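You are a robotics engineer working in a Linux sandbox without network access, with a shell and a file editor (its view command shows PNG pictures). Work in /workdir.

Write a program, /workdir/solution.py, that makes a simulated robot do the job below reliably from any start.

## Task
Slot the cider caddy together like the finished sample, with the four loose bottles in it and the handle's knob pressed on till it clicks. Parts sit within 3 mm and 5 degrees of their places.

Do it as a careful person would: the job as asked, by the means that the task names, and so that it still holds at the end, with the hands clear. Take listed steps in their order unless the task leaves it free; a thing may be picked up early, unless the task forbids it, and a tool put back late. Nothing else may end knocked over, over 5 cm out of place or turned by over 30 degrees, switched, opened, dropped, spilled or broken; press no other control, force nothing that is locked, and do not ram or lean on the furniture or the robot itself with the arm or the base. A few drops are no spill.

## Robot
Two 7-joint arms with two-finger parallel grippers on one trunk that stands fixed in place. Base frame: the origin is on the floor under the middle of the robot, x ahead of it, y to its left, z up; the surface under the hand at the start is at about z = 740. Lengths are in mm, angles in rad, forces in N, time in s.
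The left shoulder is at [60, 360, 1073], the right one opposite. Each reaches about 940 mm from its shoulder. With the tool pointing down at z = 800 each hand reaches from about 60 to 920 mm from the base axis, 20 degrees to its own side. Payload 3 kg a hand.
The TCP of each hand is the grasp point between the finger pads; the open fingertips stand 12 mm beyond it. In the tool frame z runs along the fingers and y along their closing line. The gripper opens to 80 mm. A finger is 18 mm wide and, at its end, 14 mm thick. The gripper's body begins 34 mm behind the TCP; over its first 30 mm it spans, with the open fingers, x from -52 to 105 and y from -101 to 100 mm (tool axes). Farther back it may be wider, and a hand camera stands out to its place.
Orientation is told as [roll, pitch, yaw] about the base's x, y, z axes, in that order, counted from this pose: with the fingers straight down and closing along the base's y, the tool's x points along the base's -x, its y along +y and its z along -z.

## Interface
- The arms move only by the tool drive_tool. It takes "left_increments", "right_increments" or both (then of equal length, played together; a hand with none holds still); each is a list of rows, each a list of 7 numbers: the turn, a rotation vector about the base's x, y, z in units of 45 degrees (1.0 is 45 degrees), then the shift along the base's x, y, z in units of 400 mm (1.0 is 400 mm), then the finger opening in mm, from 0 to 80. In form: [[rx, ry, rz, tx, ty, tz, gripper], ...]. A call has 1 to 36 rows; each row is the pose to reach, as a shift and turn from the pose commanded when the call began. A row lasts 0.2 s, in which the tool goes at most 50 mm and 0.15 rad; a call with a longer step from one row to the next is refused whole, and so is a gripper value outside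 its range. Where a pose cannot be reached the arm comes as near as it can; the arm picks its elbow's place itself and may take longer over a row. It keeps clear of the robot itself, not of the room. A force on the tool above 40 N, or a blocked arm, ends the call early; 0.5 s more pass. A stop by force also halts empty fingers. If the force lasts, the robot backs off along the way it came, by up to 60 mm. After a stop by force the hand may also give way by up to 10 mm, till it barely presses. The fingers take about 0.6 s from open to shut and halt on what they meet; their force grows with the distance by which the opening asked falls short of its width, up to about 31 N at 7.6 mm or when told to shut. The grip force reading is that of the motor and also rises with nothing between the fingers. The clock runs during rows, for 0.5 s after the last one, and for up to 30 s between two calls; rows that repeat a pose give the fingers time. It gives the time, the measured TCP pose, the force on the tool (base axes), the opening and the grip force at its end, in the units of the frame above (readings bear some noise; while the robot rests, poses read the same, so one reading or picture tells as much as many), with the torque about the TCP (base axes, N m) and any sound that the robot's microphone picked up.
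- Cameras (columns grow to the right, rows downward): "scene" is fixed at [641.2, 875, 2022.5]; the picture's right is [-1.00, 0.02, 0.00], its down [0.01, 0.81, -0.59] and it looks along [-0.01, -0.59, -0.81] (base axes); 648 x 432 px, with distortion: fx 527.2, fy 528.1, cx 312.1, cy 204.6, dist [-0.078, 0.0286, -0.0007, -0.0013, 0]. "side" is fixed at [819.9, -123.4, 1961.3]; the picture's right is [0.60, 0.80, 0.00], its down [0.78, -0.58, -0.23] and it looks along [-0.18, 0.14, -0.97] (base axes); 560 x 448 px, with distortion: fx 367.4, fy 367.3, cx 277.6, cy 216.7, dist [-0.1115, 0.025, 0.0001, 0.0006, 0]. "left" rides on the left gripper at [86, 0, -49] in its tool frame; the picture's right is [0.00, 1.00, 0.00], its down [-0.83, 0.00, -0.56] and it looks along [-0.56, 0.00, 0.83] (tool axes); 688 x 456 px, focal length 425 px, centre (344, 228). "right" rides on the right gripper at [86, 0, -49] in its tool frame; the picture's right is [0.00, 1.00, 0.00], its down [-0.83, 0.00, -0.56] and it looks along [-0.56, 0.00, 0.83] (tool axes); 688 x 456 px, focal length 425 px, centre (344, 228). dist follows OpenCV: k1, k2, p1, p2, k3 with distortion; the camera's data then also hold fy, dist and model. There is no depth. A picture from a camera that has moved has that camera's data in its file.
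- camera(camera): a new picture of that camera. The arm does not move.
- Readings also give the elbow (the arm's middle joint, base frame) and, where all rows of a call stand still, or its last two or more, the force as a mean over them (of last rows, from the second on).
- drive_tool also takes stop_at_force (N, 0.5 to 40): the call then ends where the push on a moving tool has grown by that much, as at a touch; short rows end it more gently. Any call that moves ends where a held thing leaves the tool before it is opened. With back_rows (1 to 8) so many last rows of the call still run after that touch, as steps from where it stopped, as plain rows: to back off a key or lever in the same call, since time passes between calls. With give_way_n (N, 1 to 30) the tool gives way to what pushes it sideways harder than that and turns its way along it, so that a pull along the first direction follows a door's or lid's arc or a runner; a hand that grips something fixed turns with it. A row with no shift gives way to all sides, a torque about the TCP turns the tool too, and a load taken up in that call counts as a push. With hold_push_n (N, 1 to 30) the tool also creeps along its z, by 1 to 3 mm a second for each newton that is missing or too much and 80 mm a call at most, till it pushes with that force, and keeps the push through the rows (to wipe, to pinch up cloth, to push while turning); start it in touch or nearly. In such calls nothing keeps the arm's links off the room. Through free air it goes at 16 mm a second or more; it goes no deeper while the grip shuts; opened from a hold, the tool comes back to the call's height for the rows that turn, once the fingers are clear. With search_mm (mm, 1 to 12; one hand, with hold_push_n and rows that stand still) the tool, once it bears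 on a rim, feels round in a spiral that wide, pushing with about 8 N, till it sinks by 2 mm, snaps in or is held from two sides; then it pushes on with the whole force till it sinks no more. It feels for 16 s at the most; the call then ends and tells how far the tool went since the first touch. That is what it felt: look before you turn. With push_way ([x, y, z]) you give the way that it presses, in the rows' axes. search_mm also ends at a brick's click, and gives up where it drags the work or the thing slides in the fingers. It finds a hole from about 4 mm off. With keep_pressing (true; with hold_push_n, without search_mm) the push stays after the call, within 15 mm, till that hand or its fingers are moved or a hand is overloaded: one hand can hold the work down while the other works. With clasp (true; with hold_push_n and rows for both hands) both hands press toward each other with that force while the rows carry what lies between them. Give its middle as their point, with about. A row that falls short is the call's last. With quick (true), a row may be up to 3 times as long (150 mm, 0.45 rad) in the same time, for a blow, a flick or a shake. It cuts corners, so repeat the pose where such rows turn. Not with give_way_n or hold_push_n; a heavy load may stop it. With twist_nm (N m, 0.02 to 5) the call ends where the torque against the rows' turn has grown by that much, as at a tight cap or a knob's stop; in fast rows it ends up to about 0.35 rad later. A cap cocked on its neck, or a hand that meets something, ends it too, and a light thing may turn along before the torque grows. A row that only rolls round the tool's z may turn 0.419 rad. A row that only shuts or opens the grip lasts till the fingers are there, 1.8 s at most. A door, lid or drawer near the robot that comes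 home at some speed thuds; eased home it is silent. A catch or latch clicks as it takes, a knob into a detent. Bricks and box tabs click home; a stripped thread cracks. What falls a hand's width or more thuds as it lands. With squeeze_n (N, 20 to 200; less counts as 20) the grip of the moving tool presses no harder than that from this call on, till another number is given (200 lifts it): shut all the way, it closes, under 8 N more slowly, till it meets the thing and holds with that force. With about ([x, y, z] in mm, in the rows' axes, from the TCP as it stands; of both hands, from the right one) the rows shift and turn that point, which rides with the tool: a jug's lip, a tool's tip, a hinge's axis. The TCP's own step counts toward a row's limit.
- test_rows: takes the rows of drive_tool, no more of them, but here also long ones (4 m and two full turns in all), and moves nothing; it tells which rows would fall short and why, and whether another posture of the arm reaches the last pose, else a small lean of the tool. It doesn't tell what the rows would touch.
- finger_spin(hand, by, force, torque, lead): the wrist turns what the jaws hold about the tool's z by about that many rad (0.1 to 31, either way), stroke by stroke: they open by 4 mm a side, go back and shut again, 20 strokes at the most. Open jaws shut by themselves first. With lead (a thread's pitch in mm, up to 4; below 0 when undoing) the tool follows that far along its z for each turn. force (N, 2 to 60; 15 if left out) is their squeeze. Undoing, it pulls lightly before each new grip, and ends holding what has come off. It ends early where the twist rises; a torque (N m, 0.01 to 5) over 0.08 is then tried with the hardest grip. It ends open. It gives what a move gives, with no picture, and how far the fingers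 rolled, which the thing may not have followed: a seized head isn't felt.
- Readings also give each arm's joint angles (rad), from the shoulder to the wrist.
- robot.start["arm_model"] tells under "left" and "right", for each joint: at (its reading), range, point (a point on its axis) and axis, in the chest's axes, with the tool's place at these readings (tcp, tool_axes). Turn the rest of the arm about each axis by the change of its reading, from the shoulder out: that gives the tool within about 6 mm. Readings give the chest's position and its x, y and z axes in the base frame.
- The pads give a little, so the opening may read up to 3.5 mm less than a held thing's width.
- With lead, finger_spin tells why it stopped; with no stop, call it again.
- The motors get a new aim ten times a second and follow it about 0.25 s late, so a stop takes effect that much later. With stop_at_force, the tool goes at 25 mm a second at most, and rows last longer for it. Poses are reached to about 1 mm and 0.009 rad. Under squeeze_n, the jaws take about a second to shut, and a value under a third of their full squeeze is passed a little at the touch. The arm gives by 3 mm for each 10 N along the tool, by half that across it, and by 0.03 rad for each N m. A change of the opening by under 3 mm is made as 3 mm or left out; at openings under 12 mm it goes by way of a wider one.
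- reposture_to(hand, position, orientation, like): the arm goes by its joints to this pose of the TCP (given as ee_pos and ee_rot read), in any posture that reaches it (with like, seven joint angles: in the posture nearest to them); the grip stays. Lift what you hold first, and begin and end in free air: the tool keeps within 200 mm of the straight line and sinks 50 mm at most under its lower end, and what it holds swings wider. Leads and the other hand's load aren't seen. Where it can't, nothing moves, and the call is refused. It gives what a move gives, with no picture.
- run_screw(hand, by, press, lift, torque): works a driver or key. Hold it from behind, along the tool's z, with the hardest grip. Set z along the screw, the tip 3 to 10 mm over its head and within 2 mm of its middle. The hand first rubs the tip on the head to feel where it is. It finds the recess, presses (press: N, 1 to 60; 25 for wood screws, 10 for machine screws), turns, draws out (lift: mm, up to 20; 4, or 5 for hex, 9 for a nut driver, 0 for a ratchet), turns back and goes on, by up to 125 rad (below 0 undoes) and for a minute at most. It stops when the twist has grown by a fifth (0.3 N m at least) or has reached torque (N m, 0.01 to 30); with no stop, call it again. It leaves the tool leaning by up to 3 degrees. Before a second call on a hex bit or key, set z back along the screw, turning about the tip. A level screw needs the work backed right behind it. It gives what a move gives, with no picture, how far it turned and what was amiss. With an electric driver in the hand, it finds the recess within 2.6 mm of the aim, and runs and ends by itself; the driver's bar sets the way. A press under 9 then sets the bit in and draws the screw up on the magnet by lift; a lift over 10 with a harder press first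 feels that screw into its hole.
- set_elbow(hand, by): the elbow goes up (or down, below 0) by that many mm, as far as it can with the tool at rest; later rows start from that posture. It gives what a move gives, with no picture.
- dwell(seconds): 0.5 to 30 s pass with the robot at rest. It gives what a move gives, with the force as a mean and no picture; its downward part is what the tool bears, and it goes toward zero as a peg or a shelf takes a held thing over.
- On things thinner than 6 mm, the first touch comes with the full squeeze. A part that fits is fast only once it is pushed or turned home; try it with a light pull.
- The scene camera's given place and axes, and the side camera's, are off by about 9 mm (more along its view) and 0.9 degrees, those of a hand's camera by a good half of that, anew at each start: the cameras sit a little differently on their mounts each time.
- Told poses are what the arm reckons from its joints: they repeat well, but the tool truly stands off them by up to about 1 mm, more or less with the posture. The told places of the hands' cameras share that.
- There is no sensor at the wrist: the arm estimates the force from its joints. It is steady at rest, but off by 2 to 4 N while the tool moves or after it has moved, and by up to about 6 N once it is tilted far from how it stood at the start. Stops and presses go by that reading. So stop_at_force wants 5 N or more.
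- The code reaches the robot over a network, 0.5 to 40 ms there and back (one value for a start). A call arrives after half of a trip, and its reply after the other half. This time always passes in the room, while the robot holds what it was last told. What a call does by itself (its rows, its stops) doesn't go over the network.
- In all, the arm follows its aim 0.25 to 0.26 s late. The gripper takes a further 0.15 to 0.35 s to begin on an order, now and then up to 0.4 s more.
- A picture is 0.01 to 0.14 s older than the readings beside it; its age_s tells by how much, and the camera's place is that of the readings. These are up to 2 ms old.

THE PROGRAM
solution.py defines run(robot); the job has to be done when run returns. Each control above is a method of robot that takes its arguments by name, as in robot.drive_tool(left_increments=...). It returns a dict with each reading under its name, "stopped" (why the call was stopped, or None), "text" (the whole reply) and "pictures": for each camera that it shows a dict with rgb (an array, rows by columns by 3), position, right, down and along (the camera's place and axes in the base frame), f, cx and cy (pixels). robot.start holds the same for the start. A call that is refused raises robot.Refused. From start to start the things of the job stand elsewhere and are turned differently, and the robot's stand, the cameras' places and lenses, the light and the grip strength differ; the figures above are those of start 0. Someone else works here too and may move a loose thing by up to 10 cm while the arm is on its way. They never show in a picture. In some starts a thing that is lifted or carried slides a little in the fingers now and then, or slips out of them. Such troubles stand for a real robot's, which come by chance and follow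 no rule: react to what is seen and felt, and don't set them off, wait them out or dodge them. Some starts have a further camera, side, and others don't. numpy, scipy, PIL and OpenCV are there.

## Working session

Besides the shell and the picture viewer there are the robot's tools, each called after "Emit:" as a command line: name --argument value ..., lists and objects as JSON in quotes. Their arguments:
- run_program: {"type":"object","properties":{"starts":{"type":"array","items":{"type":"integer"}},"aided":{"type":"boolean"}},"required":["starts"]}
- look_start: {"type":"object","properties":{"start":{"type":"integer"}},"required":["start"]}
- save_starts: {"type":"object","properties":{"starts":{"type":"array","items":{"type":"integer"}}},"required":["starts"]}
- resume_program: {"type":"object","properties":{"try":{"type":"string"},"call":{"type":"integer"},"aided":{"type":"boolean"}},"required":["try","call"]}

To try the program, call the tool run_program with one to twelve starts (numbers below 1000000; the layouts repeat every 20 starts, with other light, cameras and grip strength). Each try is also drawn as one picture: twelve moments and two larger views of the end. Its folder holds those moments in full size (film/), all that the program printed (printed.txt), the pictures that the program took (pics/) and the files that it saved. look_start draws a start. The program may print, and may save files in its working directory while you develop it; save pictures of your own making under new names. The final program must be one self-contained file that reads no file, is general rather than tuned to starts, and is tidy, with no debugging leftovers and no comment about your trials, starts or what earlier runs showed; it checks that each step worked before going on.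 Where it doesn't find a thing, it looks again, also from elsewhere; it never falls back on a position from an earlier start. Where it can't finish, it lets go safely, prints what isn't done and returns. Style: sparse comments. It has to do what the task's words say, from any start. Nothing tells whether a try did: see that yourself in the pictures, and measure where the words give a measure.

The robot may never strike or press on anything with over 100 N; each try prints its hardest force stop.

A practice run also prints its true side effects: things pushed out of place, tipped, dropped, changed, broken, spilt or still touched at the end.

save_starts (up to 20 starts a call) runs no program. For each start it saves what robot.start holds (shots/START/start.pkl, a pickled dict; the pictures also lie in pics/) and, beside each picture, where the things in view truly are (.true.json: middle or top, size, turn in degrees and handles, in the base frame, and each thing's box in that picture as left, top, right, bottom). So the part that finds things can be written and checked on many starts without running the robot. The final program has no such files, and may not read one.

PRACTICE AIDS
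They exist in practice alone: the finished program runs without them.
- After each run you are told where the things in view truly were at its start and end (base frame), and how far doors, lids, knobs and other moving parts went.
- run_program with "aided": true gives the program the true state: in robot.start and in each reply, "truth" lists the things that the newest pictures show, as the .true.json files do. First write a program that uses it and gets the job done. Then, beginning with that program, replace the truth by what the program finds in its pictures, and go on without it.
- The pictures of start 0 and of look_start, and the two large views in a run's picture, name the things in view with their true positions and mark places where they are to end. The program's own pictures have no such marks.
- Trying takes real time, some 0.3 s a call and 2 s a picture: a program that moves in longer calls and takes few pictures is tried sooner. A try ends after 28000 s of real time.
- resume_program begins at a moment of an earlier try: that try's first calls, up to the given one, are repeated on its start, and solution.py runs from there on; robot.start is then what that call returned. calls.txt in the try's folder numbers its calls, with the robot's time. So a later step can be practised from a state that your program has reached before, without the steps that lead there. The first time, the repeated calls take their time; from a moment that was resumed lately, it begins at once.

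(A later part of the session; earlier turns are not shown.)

Emit:
run_program --starts '[13]' --aided true

```text
start 13: the program ran to its end; ended at 49 s after 28 calls; force stops 0; side effects: none; picture: runs/014_start13/film.png
truly, at the start (base frame, mm): caddy floor middle [697.0, 68.0, 754.0], turned -3.0 degrees; caddy divider middle [723.0, 207.0, 778.0], turned 10.0 degrees; caddy divider middle [744.0, -76.0, 778.0], turned -5.0 degrees; caddy end middle [704.0, 316.0, 849.0], turned 10.0 degrees; locking peg middle [776.0, -250.0, 766.0], turned -88.0 degrees; caddy rail middle [713.0, 261.0, 773.0], turned 10.0 degrees; caddy end middle [734.0, -185.0, 849.0], turned -5.0 degrees; locking peg middle [490.0, 49.0, 766.0], turned 61.0 degrees; caddy rail middle [739.0, -131.0, 773.0], turned -5.0 degrees; pear cider bottle middle [760.0, 422.0, 806.0], turned 96.0 degrees; pear cider bottle middle [587.0, 487.0, 806.0], turned -3.0 degrees; pear cider bottle middle [513.0, -348.0, 806.0], turned -171.0 degrees; pear cider bottle middle [562.0, -455.0, 806.0], turned 97.0 degrees; caddy handle middle [529.0, 247.0, 764.0], turned 19.0 degrees; handle knob middle [632.0, -279.0, 751.0], turned 138.0 degrees; grooved holder middle [713.0, 261.0, 754.0], turned -80.0 degrees
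truly, at the end (base frame, mm): caddy floor middle [697.0, 68.0, 754.0], turned -3.0 degrees; caddy divider middle [723.0, 207.0, 778.0], turned 10.0 degrees; caddy divider middle [744.0, -76.0, 778.0], turned -5.0 degrees; caddy end middle [704.0, 316.0, 849.0], turned 10.0 degrees; locking peg middle [776.0, -250.0, 766.0], turned -88.0 degrees; caddy rail middle [713.0, 261.0, 773.0], turned 10.0 degrees; caddy end middle [734.0, -185.0, 849.0], turned -5.0 degrees; locking peg middle [490.0, 49.0, 766.0], turned 61.0 degrees; caddy rail middle [739.0, -131.0, 773.0], turned -5.0 degrees; pear cider bottle middle [760.0, 422.0, 806.0], turned 96.0 degrees; pear cider bottle middle [587.0, 487.0, 806.0], turned -3.0 degrees; pear cider bottle middle [513.0, -348.0, 806.0], turned -171.0 degrees; pear cider bottle middle [562.0, -455.0, 806.0], turned 97.0 degrees; caddy handle middle [512.0, 248.0, 764.0], turned -161.0 degrees; handle knob middle [632.0, -279.0, 751.0], turned 138.0 degrees
49.8 [ 1.4 -1.1  2.8]
False [ 1.1 -1.1  1.2] [-19.77267148  -0.04482971   0.02672659]
43.5 [ 1.6 -0.2  0.3]
False [ 3.8  1.7 -1.4] [-19.52364667  -0.19583954   0.31346798]
-2.6777350894137335
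```

```bash
cd /workdir; ls; wc -l src/*.py
```

```text
bexp.sh
dev.py
e1.py
ek.py
ev.py
exp.py
exp_base.py
hooks.py
lab.pkl
lay.py
mkres.py
mkworlds.py
mock.py
mont.py
pics
rect.py
res.pkl
runs
shots
solution.py
src
start0
sum.sh
t.py
t1.py
t2.py
t3.py
t4.py
t5.py
tl.py
v
worlds
  239 src/a_geometry.py
   70 src/b_parts.py
   26 src/c0_colour.py
  227 src/c_vision.py
   83 src/d_search.py
  349 src/e_arm.py
  156 src/f_bench.py
  337 src/g_plan.py
  454 src/h_job.py
    8 src/z_note.py
 1949 total
```

```bash
cd /workdir; cat src/a_geometry.py src/b_parts.py src/e_arm.py
```

```text
"""Slots the cider caddy together with two arms, guided by the hand cameras."""
import itertools

import cv2
import numpy as np
from scipy import ndimage
from scipy.sparse.csgraph import dijkstra
from scipy.spatial.transform import Rotation

TABLE = 740.0
X, Y, Z = np.eye(3)
DOWN = np.diag([-1.0, 1.0, -1.0])
rad = np.radians
norm = np.linalg.norm


# ---------------------------------------------------------------- poses

def pose(p=(0, 0, 0), R=None):
    T = np.eye(4)
    T[:3, 3] = p
    if R is not None:
        T[:3, :3] = R
    return T


def turn(v):
    return cv2.Rodrigues(np.asarray(v, float))[0]


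def turn_of(R):
    return Rotation.from_matrix(R[:3, :3]).as_rotvec()


def spin(axis, degrees):
    return pose(R=turn(axis * rad(degrees)))


def at(x=0.0, y=0.0, z=0.0, yaw=0.0):
    return pose((x, y, z), turn(Z * rad(yaw)))


def inv(T):
    return pose(-T[:3, :3].T @ T[:3, 3], T[:3, :3].T)


def apply(T, points):
    return np.asarray(points, float) @ T[:3, :3].T + T[:3, 3]


def shifted(T, by):
    return pose(T[:3, 3] + by, T[:3, :3])


def trued(T):
    return pose(T[:3, 3], turn(turn_of(T)))


def nudged(T, step):
    return trued(T @ pose(step[:3], turn(step[3:])))


def step_between(A, B):
    D = inv(A) @ B
    return np.r_[D[:3, 3], turn_of(D)]


def gap(A, B):
    step = step_between(A, B)
    return norm(step[:3]), np.degrees(norm(step[3:]))


def blend(A, B, share):
    R = turn(share * turn_of(B[:3, :3] @ A[:3, :3].T)) @ A[:3, :3]
    return pose(A[:3, 3] + share * (B[:3, 3] - A[:3, 3]), R)


def heading(T):
    return np.degrees(np.arctan2(T[1, 0], T[0, 0]))


def unit(v):
    return v / np.maximum(norm(v, axis=-1, keepdims=True), 1e-9)


def wrap(degrees, period=360):
    return (degrees + period / 2) % period - period / 2


# ---------------------------------------------------------------- solids

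class Outline:
    """Signed distance to a polygon with holes, from a raster."""
    CELL, RIM = 0.25, 12.0

    def __init__(self, loops):
        self.low = loops[0].min(0) - self.RIM
        self.high = loops[0].max(0) + self.RIM
        size = ((self.high - self.low) / self.CELL).astype(int) + 2
        solid = np.zeros(size[::-1], np.uint8)
        for k, loop in enumerate(loops):
            corners = np.round((loop - self.low) / self.CELL * 16).astype(np.int32)
            cv2.fillPoly(solid, [corners], int(k == 0), shift=4)
        outer, inner = (cv2.distanceTransform(m, cv2.DIST_L2, cv2.DIST_MASK_PRECISE) for m in (1 - solid, solid))
        self.field = np.where(solid, 1 - inner, outer) * self.CELL

    def distance(self, u, v):
        cu, cv = np.clip(u, self.low[0], self.high[0]), np.clip(v, self.low[1], self.high[1])
        d = self.field[((cv - self.low[1]) / self.CELL + 0.5).astype(int), ((cu - self.low[0]) / self.CELL + 0.5).astype(int)]
        out = np.hypot(u - cu, v - cv)
        return np.where(out > 0, np.maximum(np.hypot(d, out), out + self.RIM), d)


def oriented(loop, sign):
    loop = np.array(loop, float)
    area = np.sum(loop[:, 0] * np.roll(loop[:, 1], -1) - loop[:, 1] * np.roll(loop[:, 0], -1))
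    return loop if area * sign > 0 else loop[::-1]


class Prism:
    """A polygon with holes, drawn out along one axis."""

    def __init__(self, colour, outline, axis, low, high, holes=()):
        self.colour, self.axis, self.low, self.high = colour, axis, low, high
        self.uv = [k for k in range(3) if k != axis]
        loops = [oriented(outline, 1)] + [oriented(h, -1) for h in holes]
        self.outline = Outline(loops)
        self.edges, self.patches = [], []
        w = np.eye(3)[axis]
        for loop in loops:
            corners = np.zeros((len(loop), 3))
            corners[:, self.uv] = loop
            if loop is loops[0]:
                self.patches += [corners + low * w, corners + high * w]
                self.patches += [np.array([a + low * w, b + low * w, b + high * w, a + high * w])
                                 for a, b in zip(corners, np.roll(corners, -1, 0))]
            side = np.roll(loop, -1, 0) - loop
            normals = np.zeros_like(corners)
            normals[:, self.uv] = unit(side[:, ::-1] * [1, -1])
            for k, (a, b) in enumerate(zip(corners, np.roll(corners, -1, 0))):
                self.edges += [(a + low * w, b + low * w, normals[k], -w), (a + high * w, b + high * w, normals[k], w),
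                               (a + low * w, a + high * w, normals[k], normals[k - 1])]

    def distance(self, p):
        flat = self.outline.distance(p[..., self.uv[0]], p[..., self.uv[1]])
        deep = np.abs(p[..., self.axis] - (self.low + self.high) / 2) - (self.high - self.low) / 2
        return np.minimum(np.maximum(flat, deep), 0) + np.hypot(np.maximum(flat, 0), np.maximum(deep, 0))


class Lathe:
    """A profile of (radius, height) turned about z."""
    SIDES = 32

    def __init__(self, colour, profile):
        self.colour = colour
        profile = np.array(profile, float)
        self.outline = Outline([np.r_[profile, profile[::-1] * [-1, 1]]])
        side = np.diff(profile, axis=0)
        normals = unit(side[:, ::-1] * [1, -1])
        step = 2 * np.pi / self.SIDES

        def round_(q, k):
            return np.array([q[0] * np.cos(k * step), q[0] * np.sin(k * step), q[1]])

        self.edges = []
        self.patches = [np.array([round_(q, k) for k in range(0, self.SIDES, 2)]) for q in profile[1:-1]]
        self.patches += [np.array([round_(q, k) for q in profile] + [round_(q, k + self.SIDES / 2) for q in profile[::-1]])
                         for k in range(0, self.SIDES // 2, 2)]
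        for k, j in itertools.product(range(self.SIDES), range(1, len(profile) - 1)):
            self.edges.append((round_(profile[j], k), round_(profile[j], k + 1),
                               round_(normals[j - 1], k + 0.5), round_(normals[j], k + 0.5)))
            if abs(normals[j][0]) > 0.1:
                self.edges.append((round_(profile[j], k), round_(profile[j + 1], k),
                                   round_(normals[j], k - 0.5), round_(normals[j], k + 0.5)))

    def distance(self, p):
        return self.outline.distance(np.hypot(p[..., 0], p[..., 1]), p[..., 2])


def rectangle(u0, u1, v0, v1):
    return [(u0, v0), (u1, v0), (u1, v1), (u0, v1)]


def circle(u, v, radius):
    return [(u + radius * np.cos(a), v + radius * np.sin(a)) for a in np.arange(24) * np.pi / 12]


def mirrored(half):
    return half + [(-u, v) for u, v in half[::-1]]


def block(colour, x, y, z):
    return Prism(colour, rectangle(*x, *y), 2, *z)


class Shape:
    """Solids that move as one, with points along their edges and over their faces."""

    def __init__(self, name, solids, pitch=3.0, sheen=0.03):
        self.name, self.solids, self.sheen = name, solids, sheen
        self.round = isinstance(solids[0], Lathe)
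        patches = [patch for solid in solids for patch in solid.patches]
        self.corners, self.cuts = np.concatenate(patches), np.cumsum([len(patch) for patch in patches])[:-1]
        rows = []
        for solid in solids:
            for a, b, n1, n2 in solid.edges:
                count = max(1, int(norm(b - a) / pitch))
                rows += [np.r_[a + (b - a) * (k + 0.5) / count, unit(b - a), n1, n2, solid.colour] for k in range(count)]
        rows = np.array(rows)
        self.low, self.high = rows[:, :3].min(0), rows[:, :3].max(0)
        self.middle, self.radius = (self.low + self.high) / 2, norm(self.high - self.low) / 2
        rows = rows[self.distance(rows[:, :3] + 0.5 * unit(rows[:, 6:9] + rows[:, 9:12])) > 0.1]
        self.points, self.tangents, self.n1, self.n2 = (rows[:, k:k + 3] for k in (0, 3, 6, 9))
        self.colours = rows[:, 12].astype(int)
        self.crease = np.sum(self.n1 * self.n2, 1) < 0.8
        self.hull = self.points[np.unique(np.round(self.points / 6), axis=0, return_index=True)[1]]

    def distance(self, p):
        return np.min([solid.distance(p) for solid in self.solids], 0)

    def entry(self, eye, points, short=1.0):
        """Share of the way from the eye to each point at which this shape is met; inf where it is not."""
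        way = points - eye
        length = norm(way, axis=1)
        with np.errstate(divide="ignore", invalid="ignore"):
            t0, t1 = (self.low - 0.2 - eye) / way, (self.high + 0.2 - eye) / way
        t = np.maximum(np.minimum(t0, t1).max(1), 0)
        last = np.minimum(np.maximum(t0, t1).min(1), 1 - short / length)
        found = np.full(len(points), np.inf)
        live = np.flatnonzero(t < last)
        for _ in range(60):
            if not len(live):
                break
            d = self.distance(eye + way[live] * t[live, None])
            met = d < -0.2
            found[live[met]] = t[live[met]]
            t[live] += np.maximum(d + 0.3, 0.8) / length[live]
            live = live[~met & (t[live] < last[live])]
        return found


# ---------------------------------------------------------------- the kit (origins: middle of the foot)

GREY, WOOD, BLUE, GREEN, BROWN, GOLD, BLACK = range(7)
SHOULDER, BOARD_TOP = 65.9, 28.0
END_X, PEG_X, RAIL_Y, RAIL_Z, HOLE_Z, CELL = 72.3, 88.9, 69.2, 50.0, 180.0, 34.8


def make_floor():
    half = [(110, -22), (110, 22), (SHOULDER, 22), (SHOULDER, 64)]
    outline = [(SHOULDER, -64), (SHOULDER, -22)] + half
    holes = [rectangle(s * 78.1, s * 99.6, -6.6, 6.6) for s in (1, -1)]
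    solids = [Prism(WOOD, mirrored(outline), 2, 16, BOARD_TOP, holes)]
    for s in (1, -1):
        solids.append(block(WOOD, (s * 42, s * 58), (-60, 60), (0, 16)))
        solids.append(Prism(WOOD, [(s * 110, -22), (s * 116, -18), (s * 116, 18), (s * 110, 22)], 2, 18.5, 25.5))
    return Shape("floor", solids)


def make_end():
    half = [(88, 0), (88, 100), (76, 100), (73.9, 96), (73.9, 75), (64.7, 75), (64.7, 96), (22.3, 190), (13.3, 202.3)]
    return Shape("end", [Prism(BLUE, mirrored(half), 1, -6, 6, [rectangle(-22.7, 22.7, 15.4, 28.6), circle(0, HOLE_Z, 8.6)])])


def make_rail():
    half = [(65.5, 0), (65.5, 25), (79.1, 25), (79.1, 0), (98, 0), (98, 50)]
    return Shape("rail", [Prism(GREEN, mirrored(half), 1, -4, 4)])


def make_divider(name, flip):
    half = [(63, 0), (63, 60), (7, 60), (4.6, 56), (4.6, 30)]
    return Shape(name, [Prism(WOOD, [(u, 60 - v if flip else v) for u, v in mirrored(half)], 1, -4, 4)])


def make_peg():
    half = [(4, 0), (6, 5), (6, 25), (12.9, 25), (12.9, 52)]
    return Shape("peg", [Prism(BROWN, mirrored(half), 1, -10, 10)], 2.0)


def make_rack():
    walls = [(-75, -59.5), (-50.5, -4.5), (4.5, 48.5), (61.5, 75)]
    return Shape("rack", [block(BROWN, (-50, 50), (-75, 75), (0, 8))] + [block(BROWN, (-50, 50), w, (8, 28)) for w in walls])


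def make_rest():
    posts = [block(WOOD, (x - 6, x + 6), (s * 8.8, s * 22), (5, 25)) for x in (-55, 55) for s in (1, -1)]
    return Shape("rest", [block(WOOD, (-70, 70), (-22, 22), (0, 5))] + posts)


FLOOR, END, RAIL, PEG, RACK, REST = make_floor(), make_end(), make_rail(), make_peg(), make_rack(), make_rest()
LOWER, UPPER = make_divider("lower divider", False), make_divider("upper divider", True)
HOLDER = Shape("holder", [Prism(WOOD, rectangle(-60, 60, -25, 25), 2, 0, 30,
                                [rectangle(x - 11, x + 11, -6.6, 6.6) for x in (-30, 30)])])
KNOB = Shape("knob", [Lathe(BROWN, [(0, 0), (14, 0), (14, 18), (11, 21), (0, 21)])], 2.0)
HANDLE = Shape("handle", [Lathe(BROWN, [(0, 0), (11, 0), (14, 3), (14, 15.8), (0, 15.8)]),
                          Lathe(WOOD, [(0, 15.8), (8, 15.8), (8, 182), (5, 187), (0, 187)])], 2.5)
BOTTLE = Shape("bottle", [Lathe(BROWN, [(0, 0), (23.5, 0), (25.5, 3), (25.5, 72), (22.3, 84), (15.3, 98), (12.3, 110), (12, 126), (0, 126)]),
                          Lathe(GOLD, [(0, 126), (14, 126), (13.5, 132), (0, 132)])], sheen=0.25)

# The gripper, in the tool frame. A finger's pad lies at y = 0; BLIND is the room it may hide from the hand's camera.
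FINGER = Shape("finger", [Prism(BLACK, [(0, 12), (14, 12), (14, -4), (24, -24), (24, -36), (9, -36), (8, -5), (0, -4)], 0, -9.5, 9.5)])
BLIND = Shape("blind", [Prism(BLACK, [(-1, 13.5), (16, 13.5), (17, -4), (27, -24), (27, -40), (-1, -40)], 0, -11, 11)])
PALM = Shape("palm", [
    Prism(GREY, mirrored([(93, -34), (101, -44), (101, -112)]), 0, -21, 21),
    Prism(GREY, circle(0, 0, 47)[::2], 2, -250, -98), block(GREY, (-60, 30), (-92, 92), (-150, -108)),
    block(BLACK, (-52, -21), (-15, 15), (-85, -44)),
    Prism(BLACK, [(21, -88), (68, -66), (68, -54), (88, -40), (112, -68), (92, -88), (21, -104)], 1, -18, 18)])
PAD = 4.0
LENS = pose((86, 0, -48), turn([0, 0, np.pi / 2]) @ turn([-rad(34.2), 0, 0]))


# ---------------------------------------------------------------- arms

class Trouble(Exception):
    """A step did not go as planned."""


class NoWay(Trouble):
    """An arm cannot get there; nothing has moved."""


class Lost(Trouble):
    """A thing is not where it was thought to be."""

    def __init__(self, thing, what="is not where it was"):
        super().__init__(f"the {thing.name} {what}")
        self.thing = thing


def hand_pose(p, yaw=0.0, pitch=0.0, pad=0.0):
    """Fingers down at p, turned by yaw and then tipped so that they point ahead by pitch."""
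    return at(*p, yaw) @ spin(Y, -pitch) @ pose(R=DOWN) @ at(z=-pad)


def viewpoint(target, yaw, elevation, distance):
    T = hand_pose((0, 0, 0), yaw, 55.8 - elevation)
    return shifted(T, np.asarray(target) - apply(T @ LENS, Z * distance))


def yaw_of(T):
    """The turn about the vertical, apart from any lean."""
    R = T[:3, :3] @ DOWN
    return np.degrees(np.arctan2(R[1, 0] - R[0, 1], R[0, 0] + R[1, 1]))


def between(a, b, limit=40.0):
    """The gap between two things, looked at no farther than limit."""
    if norm(a.middle - b.middle) - a.shape.radius - b.shape.radius > limit:
        return limit
    for one, other in ((a, b), (b, a)):
        points = apply(inv(other.T) @ one.T, one.shape.hull)
        points = points[np.all((points > other.shape.low - limit) & (points < other.shape.high + limit), 1)]
        if len(points):
            limit = min(limit, other.shape.distance(points).min())
        if limit <= 0:
            break
    return limit


class Chain:
    """An arm's kinematics; the robot leans toward the posture EASY, each joint by its WEIGHT."""
    EASY, WEIGHT = np.array([-0.6, 0, 0, 2.0, -0.4, 1.4, 0.15]), np.array([1.4, 0, 1.7, 0.3, 1.1, 0.3, 0.8])
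    BALLS = np.array([90, 90, 80, 68, 62, 62, 62, 54, 56])

    def __init__(self, model, chest, sign):
        self.sign = sign
        self.zero, self.range = np.array(model["at"]), np.array(model["range"])
        self.points, self.axes = apply(chest, model["point"]), unit(np.array(model["axis"]) @ chest[:3, :3].T)
        self.tool = chest @ pose(model["tcp"], np.array(model["tool_axes"]).T)
        self.shoulder = self.points[0]
        self.K = np.array([np.cross(np.eye(3), axis) for axis in self.axes])

    def forward(self, q):
        R, t = np.tile(np.eye(3), (len(q), 1, 1)), np.zeros((len(q), 3))
< truncated lines 375-379 >
...)[:, None, None] * (K @ K))
            t = points[-1] - R @ point
        return R @ self.tool[:3, :3], R @ self.tool[:3, 3] + t, np.stack(points, 1), np.stack(axes, 1)

    def bearing(self, T):
        wrist = apply(T, -207 * Z) - self.shoulder
        return np.degrees(np.arctan2(wrist[1], wrist[0]))

    def twist(self, T):
        """The hand's yaw, counted so that it stays within the last joint's range."""
        middle = self.bearing(T) - 45 * self.sign
        return middle + wrap(yaw_of(T) - middle)

    def solve(self, poses):
        """Elbow-up joint angles for each pose, and how awkward they are (inf: out of reach)."""
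        poses = np.array(poses)
        q = np.array([[-self.sign * rad(self.bearing(T)), 0.3, 0, 1.8, 0, 1.0, self.sign * rad(self.twist(T) - self.bearing(T))]
                      for T in poses])
        for pull in [1e-3] * 18 + [0] * 2:
            R, p, points, axes = self.forward(q)
            error = np.c_[(poses[:, :3, 3] - p) / 300, Rotation.from_matrix(poses[:, :3, :3] @ R.transpose(0, 2, 1)).as_rotvec()]
            J = np.concatenate([np.cross(axes, p[:, None] - points) / 300, axes], 2)
            H = J @ J.transpose(0, 2, 1) + np.diag(self.WEIGHT + 0.7) * 1e-3
            b = J @ error[..., None] - (pull * self.WEIGHT * (q - self.EASY))[..., None]
            step = np.linalg.solve(H, b)[..., 0]
            q += step * np.minimum(1, 0.5 / np.maximum(np.abs(step).max(1, keepdims=True), 1e-9))
            q[:, 3] = np.maximum(q[:, 3], 0.6)
        spare = np.minimum(q - self.range[:, 0], self.range[:, 1] - q).min(1)
        awkward = 2 * ramp(spare, 0.7, 0.1) + 2 * ramp(q[:, 3], 1.3, 0.8) + 2 * ramp(q[:, 5], 0.45, 0) + ramp(np.abs(q[:, 4]), 1.2, 2.4)
        return q, np.where((norm(error, axis=1) < 0.01) & (spare > 0.1) & (q[:, 3] > 0.78), awkward, np.inf)

    def links(self, q):
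        """Centres of the BALLS that cover the forearm, its side plate and the wrist."""
        R, p, points, axes = (part[0] for part in self.forward(q[None]))
        forearm = np.linspace(points[3], points[4], 6)
        return np.r_[forearm, [points[4] + 76 * axes[5], forearm[3:5].mean(0) + 72 * axes[5], p - 225 * R[:, 2]]]


class Arm:
    def __init__(self, robot, side, things):
        self.robot, self.side, self.things = robot, side, things
        self.sign = 1 if side == "left" else -1
        start = robot.start
        self.chain = Chain(start["arm_model"][side], pose(start["chest position"], np.array(start["chest axes"]).T), self.sign)
        self.mount, self.other = Mount(), None
        self.held = self.hold = self.grasp = None
        self.opening = 80.0
        self.read(start)
        self.aim = self.T
        self.home = hand_pose((360, 530 * self.sign, 1130))

    def read(self, reply):
        if self.side + "_ee_pos" in reply:
            self.T = pose(reply[self.side + "_ee_pos"], Rotation.from_euler("xyz", reply[self.side + "_ee_rot"]).as_matrix() @ DOWN)
            self.force, self.width = np.array(reply[self.side + "_force"]), reply[self.side + "_width"]
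            self.q = np.array(reply[self.side + "_joint angles"])
            if self.held:
                self.held.T = self.T @ self.hold

    def call(self, control, **arguments):
        try:
            reply = getattr(self.robot, control)(**arguments)
        except self.robot.Refused as refusal:
            raise Trouble(f"the robot refused a move: {refusal}")
        for arm in (self, self.other):
            arm.read(reply)
        for arm in (self, self.other):
            if arm.held and (arm.width < arm.grasp.width - 6 or f"({arm.side} hand): the held thing left" in reply["text"]):
                thing, arm.held = arm.held, None
                self.aim, self.other.aim = self.T, self.other.T
                raise Lost(thing, "slipped out of the fingers")
        return reply

    def rows(self, poses):
        rows, last = [], np.zeros(3)
        for T in poses:
            v = turn_of(T[:3, :3] @ self.aim[:3, :3].T)
            last = min(v, v - 2 * np.pi * unit(v), key=lambda w: norm(w - last))
            rows.append([*(last / (np.pi / 4)).tolist(), *((T - self.aim)[:3, 3] / 400).tolist(), float(self.opening)])
        return rows

    def drive(self, poses, **options):
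        """Plays poses as rows; returns the last reply."""
        while True:
            count = next((k for k, T in enumerate(poses[:36]) if gap(self.aim, T)[1] > 150), 36)
            reply = self.call("drive_tool", **{self.side + "_increments": self.rows(poses[:count])}, **options)
            self.aim, poses = trued(poses[:count][-1]), poses[count:]
            if reply["stopped"] or gap(self.aim, self.T)[0] > 12:
                self.aim, poses = self.T, []
            if not poses:
                return reply

    def drive_both(self, mine, theirs):
        goals = {self: mine, self.other: theirs}
        reply = self.call("drive_tool", **{arm.side + "_increments": arm.rows([T] * 3) for arm, T in goals.items()})
        for arm, T in goals.items():
            arm.aim = arm.T if reply["stopped"] else T
        return reply

    def line(self, A, B, mm, degrees):
        """Poses from A to B; the hand turns the way that its last joint allows."""
        yaws = [self.chain.twist(T) for T in (A, B)]
        if abs(wrap(yaws[1] - yaws[0])) < 20:
            yaws[1] = yaws[0] + wrap(yaws[1] - yaws[0])
        a, b = (pose(T[:3, 3], turn(-Z * rad(yaw)) @ T[:3, :3]) for T, yaw in zip((A, B), yaws))
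        count = int(max(gap(a, b)[0] / mm, (gap(a, b)[1] + abs(yaws[1] - yaws[0])) / degrees)) + 1
        shares = np.arange(1, count + 1) / count
        steps = [blend(a, b, s) for s in shares]
        return [pose(T[:3, 3], turn(Z * rad(np.interp(s, (0, 1), yaws))) @ T[:3, :3]) for T, s in zip(steps, shares)]

    def paced(self, waypoints, speed):
        """Rows through the waypoints at speed (mm a row), easing in and out of each."""
        picks = []
        for A, B in zip((self.aim, *waypoints), waypoints):
            fine, k, stride = self.line(A, B, speed / 8, min(speed / 5, 8.0) / 8), -1, 0
            while k < len(fine) - 1:
                stride = max(1, min(8, stride + 2, (len(fine) - k) // 2))
                k += stride
                picks.append(fine[k])
        return picks

    def move(self, *waypoints, speed=36.0, opening=None):
        self.opening = self.opening if opening is None else opening
        reply = self.drive(self.paced(waypoints, speed))
        off = gap(self.T, waypoints[-1])
        if reply["stopped"] or off[0] > 4 or off[1] > 2:
            self.aim = self.T
            raise Trouble(f"the {self.side} arm was stopped: {reply['stopped'] or 'out of reach'}")
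        self.aim = blend(self.aim, self.T, 0.25)

    def settle(self, T):
        self.move(T, speed=12)
        for _ in range(2):
            shift, degrees = gap(self.T, T)
            if shift < 0.5 and degrees < 0.3:
                break
            self.drive([pose(self.aim[:3, 3] + (T - self.T)[:3, 3], T[:3, :3] @ self.T[:3, :3].T @ self.aim[:3, :3])])

    def feel(self, by, force=6.0, speed=4.0):
        """Goes straight on till something pushes back; returns whether it did."""
        count = int(norm(by) / speed) + 1
        return bool(self.drive([shifted(self.aim, by * k / count) for k in range(1, count + 1)], stop_at_force=force)["stopped"])

    def grip(self, opening):
        self.opening = opening
        self.drive([self.aim] * 2)

    def take(self, thing, hold, grasp):
        self.held, self.hold, self.grasp = thing, trued(hold), grasp
        thing.T = self.T @ hold

    def release(self):
        self.held = None
        self.grip(self.grasp.release)

    def snap(self):
        picture = self.robot.camera(camera=self.side)["pictures"][self.side]
        return View(picture, self.T, self.mount, fingers(BLIND, self.T, self.width) + self.other.body()[:3])

    def body(self, T=None, width=None, load=None):
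        """The hand, and what it holds (load: shape and its pose in the tool frame), as things."""
        T, width = self.T if T is None else T, self.width if width is None else width
        if load is None and self.held:
            load = self.held.shape, self.hold
        return [Thing(PALM, T)] + fingers(FINGER, T, width) + ([Thing(load[0], T @ load[1])] if load else [])

    def room(self, T, things, width=None, load=None, q=None, limit=30.0):
        """The least gap between the arm at T and the things or the table."""
        for part in self.body(T, width, load):
            if part.shape in (PALM, FINGER):
                limit = min(limit, apply(part.T, part.shape.hull)[:, 2].min() - TABLE)
            for thing in things:
                limit = between(part, thing, limit)
                if limit <= 0:
                    return limit
        if q is not None:
            balls = self.chain.links(q)
            near = [t for t in things if (norm(balls - t.middle, axis=1) - Chain.BALLS).min() < t.shape.radius + limit]
            limit = min(limit, *((gaps - Chain.BALLS).min() for gaps in [balls[:, 2] - TABLE] + [t.distance(balls) for t in near]))
        return limit

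    def apart(self, T, q, width=None, load=None, their=None):
        """The least gap between the arm at T and the other arm, as it stands or at their (pose, joint angles)."""
        their_T, their_q = their or (self.other.T, self.other.q)
        mine, theirs = self.body(T, width, load), self.other.body(their_T)
        my_balls, their_balls = self.chain.links(q), self.other.chain.links(their_q)
        gaps = [(norm(my_balls[:, None] - their_balls, axis=2) - Chain.BALLS[:, None] - Chain.BALLS).min()]
        gaps += [(part.distance(balls) - Chain.BALLS).min() for parts, balls in ((mine, their_balls), (theirs, my_balls)) for part in parts]
        return min(gaps + [between(a, b, 60) for a in mine for b in theirs])

    def obstacles(self, but=()):
        return [t for t in self.things if t not in (self.held, self.other.held, *but)]

    def reaches(self, poses):
        """Asks the robot whether the arm can follow these poses from where it stands."""
        picks = np.unique(np.linspace(0, len(poses) - 1, 30).round().astype(int))
        try:
            reply = self.robot.test_rows(**{self.side + "_increments": self.rows([poses[k] for k in picks])})
        except self.robot.Refused:
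            return True
        return "fall short" not in reply["text"]

    def stepping_stones(self, goal):
        """Poses by way of which the hand may get from where it is to the goal."""
        stones, heights = [], (900, 950, 1000, 1060, 1120, 1190)
        for end in (self.T, goal):
            inward = unit((self.chain.shoulder - end[:3, 3]) * [1, 1, 0])
            for T in (end, end @ at(z=-70)):
                stones += [T] + [shifted(T, Z * (z - T[2, 3])) for z in heights if z > T[2, 3] + 20]
            stones += [hand_pose(end[:3, 3] * [1, 1, 0] + inward * by + Z * z, self.chain.twist(end)) for by in (0, 120) for z in heights[2::2]]
        for share, x, z in itertools.product((0.25, 0.75), (420, 600), heights[3::2]):
            y, yaw = (1 - share) * np.array([self.T[1, 3], self.chain.twist(self.T)]) + share * np.array([goal[1, 3], self.chain.twist(goal)])
            stones.append(hand_pose((x, y, z), yaw))
        return [T for T in stones if T is not self.T and T is not goal]

    def route(self, goal, width, narrow):
        """Waypoints to the goal; narrow (mm) is how far from its ends the way may stay as tight as they are."""
        things = self.obstacles()
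        nodes = [self.T, goal] + self.stepping_stones(goal)
        q, awkward = self.chain.solve(nodes)
        ends = [(T, self.room(T, things, width, q=joints), self.apart(T, joints, width)) for T, joints in zip(nodes[:2], q)]

        def clear(T, joints):
            extra = [0.11 * max(0, np.dot(gap(T, end), (1, 2.5)) - narrow) - 2 for end, _, _ in ends]
            room, apart = (min(wish, *(end[k] + e for end, e in zip(ends, extra))) for k, wish in ((1, 22), (2, 45)))
            return self.room(T, things, width, q=joints, limit=room + 1) >= room and self.apart(T, joints, width) >= apart

        def passable(A, B):
            path = self.line(A, B, 18, 7)
            q, awkward = self.chain.solve(path)
            return np.isfinite(awkward[2 * (A is self.T):]).all() and all(clear(path[k], q[k]) for k in np.argsort([T[2, 3] for T in path]))

        if not np.isfinite(awkward[1]):
            return None
        nodes = nodes[:2] + [T for T, joints, a in zip(nodes[2:], q[2:], awkward[2:]) if np.isfinite(a) and clear(T, joints)]
        points, yaws = np.array([T[:3, 3] for T in nodes]), np.array([self.chain.twist(T) for T in nodes])
        leans = np.array([turn(-Z * rad(yaw)) @ T[:3, 2] for T, yaw in zip(nodes, yaws)])
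        lowest = np.array([min(apply(part.T, part.shape.hull)[:, 2].min() for part in self.body(T, width)) for T in nodes])
        ways = points[:, None] - points
        cost = (60 + norm(ways, axis=2) + np.abs(yaws[:, None] - yaws) + 250 * norm(leans[:, None] - leans, axis=2)
                + 4 * norm(ways[..., :2], axis=2) * (np.minimum(lowest[:, None], lowest) < TABLE + 145))
        checked, refusals = set(), 0
        for _ in range(120):
            previous, chain = dijkstra(cost, indices=0, return_predecessors=True)[1], [1]
            while chain[0] > 0:
                chain.insert(0, previous[chain[0]])
            if chain[0] < 0:
                break
            legs = list(zip(chain, chain[1:]))
            for leg in legs:
                if leg not in checked and not passable(nodes[leg[0]], nodes[leg[1]]):
                    cost[leg] = np.inf
                    break
                checked.add(leg)
            else:
                if self.reaches([T for i, j in legs for T in self.line(nodes[i], nodes[j], 18, 7)]):
                    return [nodes[k] for k in chain[1:]]
                cost[max(legs, key=lambda leg: cost[leg])] = np.inf
                refusals += 1
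                if refusals > 5:
                    break

    def travel(self, goal, opening=None):
        """Goes to a pose in free air by a clear way."""
        width = self.width if self.held or opening is None else max(self.width, opening)
        for narrow in (0, 110):
            route = self.route(goal, width, narrow)
            if route:
                return self.move(*route, speed=30 if self.held else 44, opening=opening)
            self.call("set_elbow", hand=self.side, by=150)
            self.aim = self.T
        raise NoWay(f"no clear way for the {self.side} arm")

    def park(self):
        if gap(self.T, self.home)[0] > 10:
            self.travel(self.home)
        easy = self.chain.solve([self.home])[0][0]
        if np.abs(self.q - easy).max() > 0.9:
            self.call("reposture_to", hand=self.side, position=self.home[:3, 3].tolist(), orientation=[0.0, 0.0, 0.0], like=easy.tolist())
            self.aim = self.T
```

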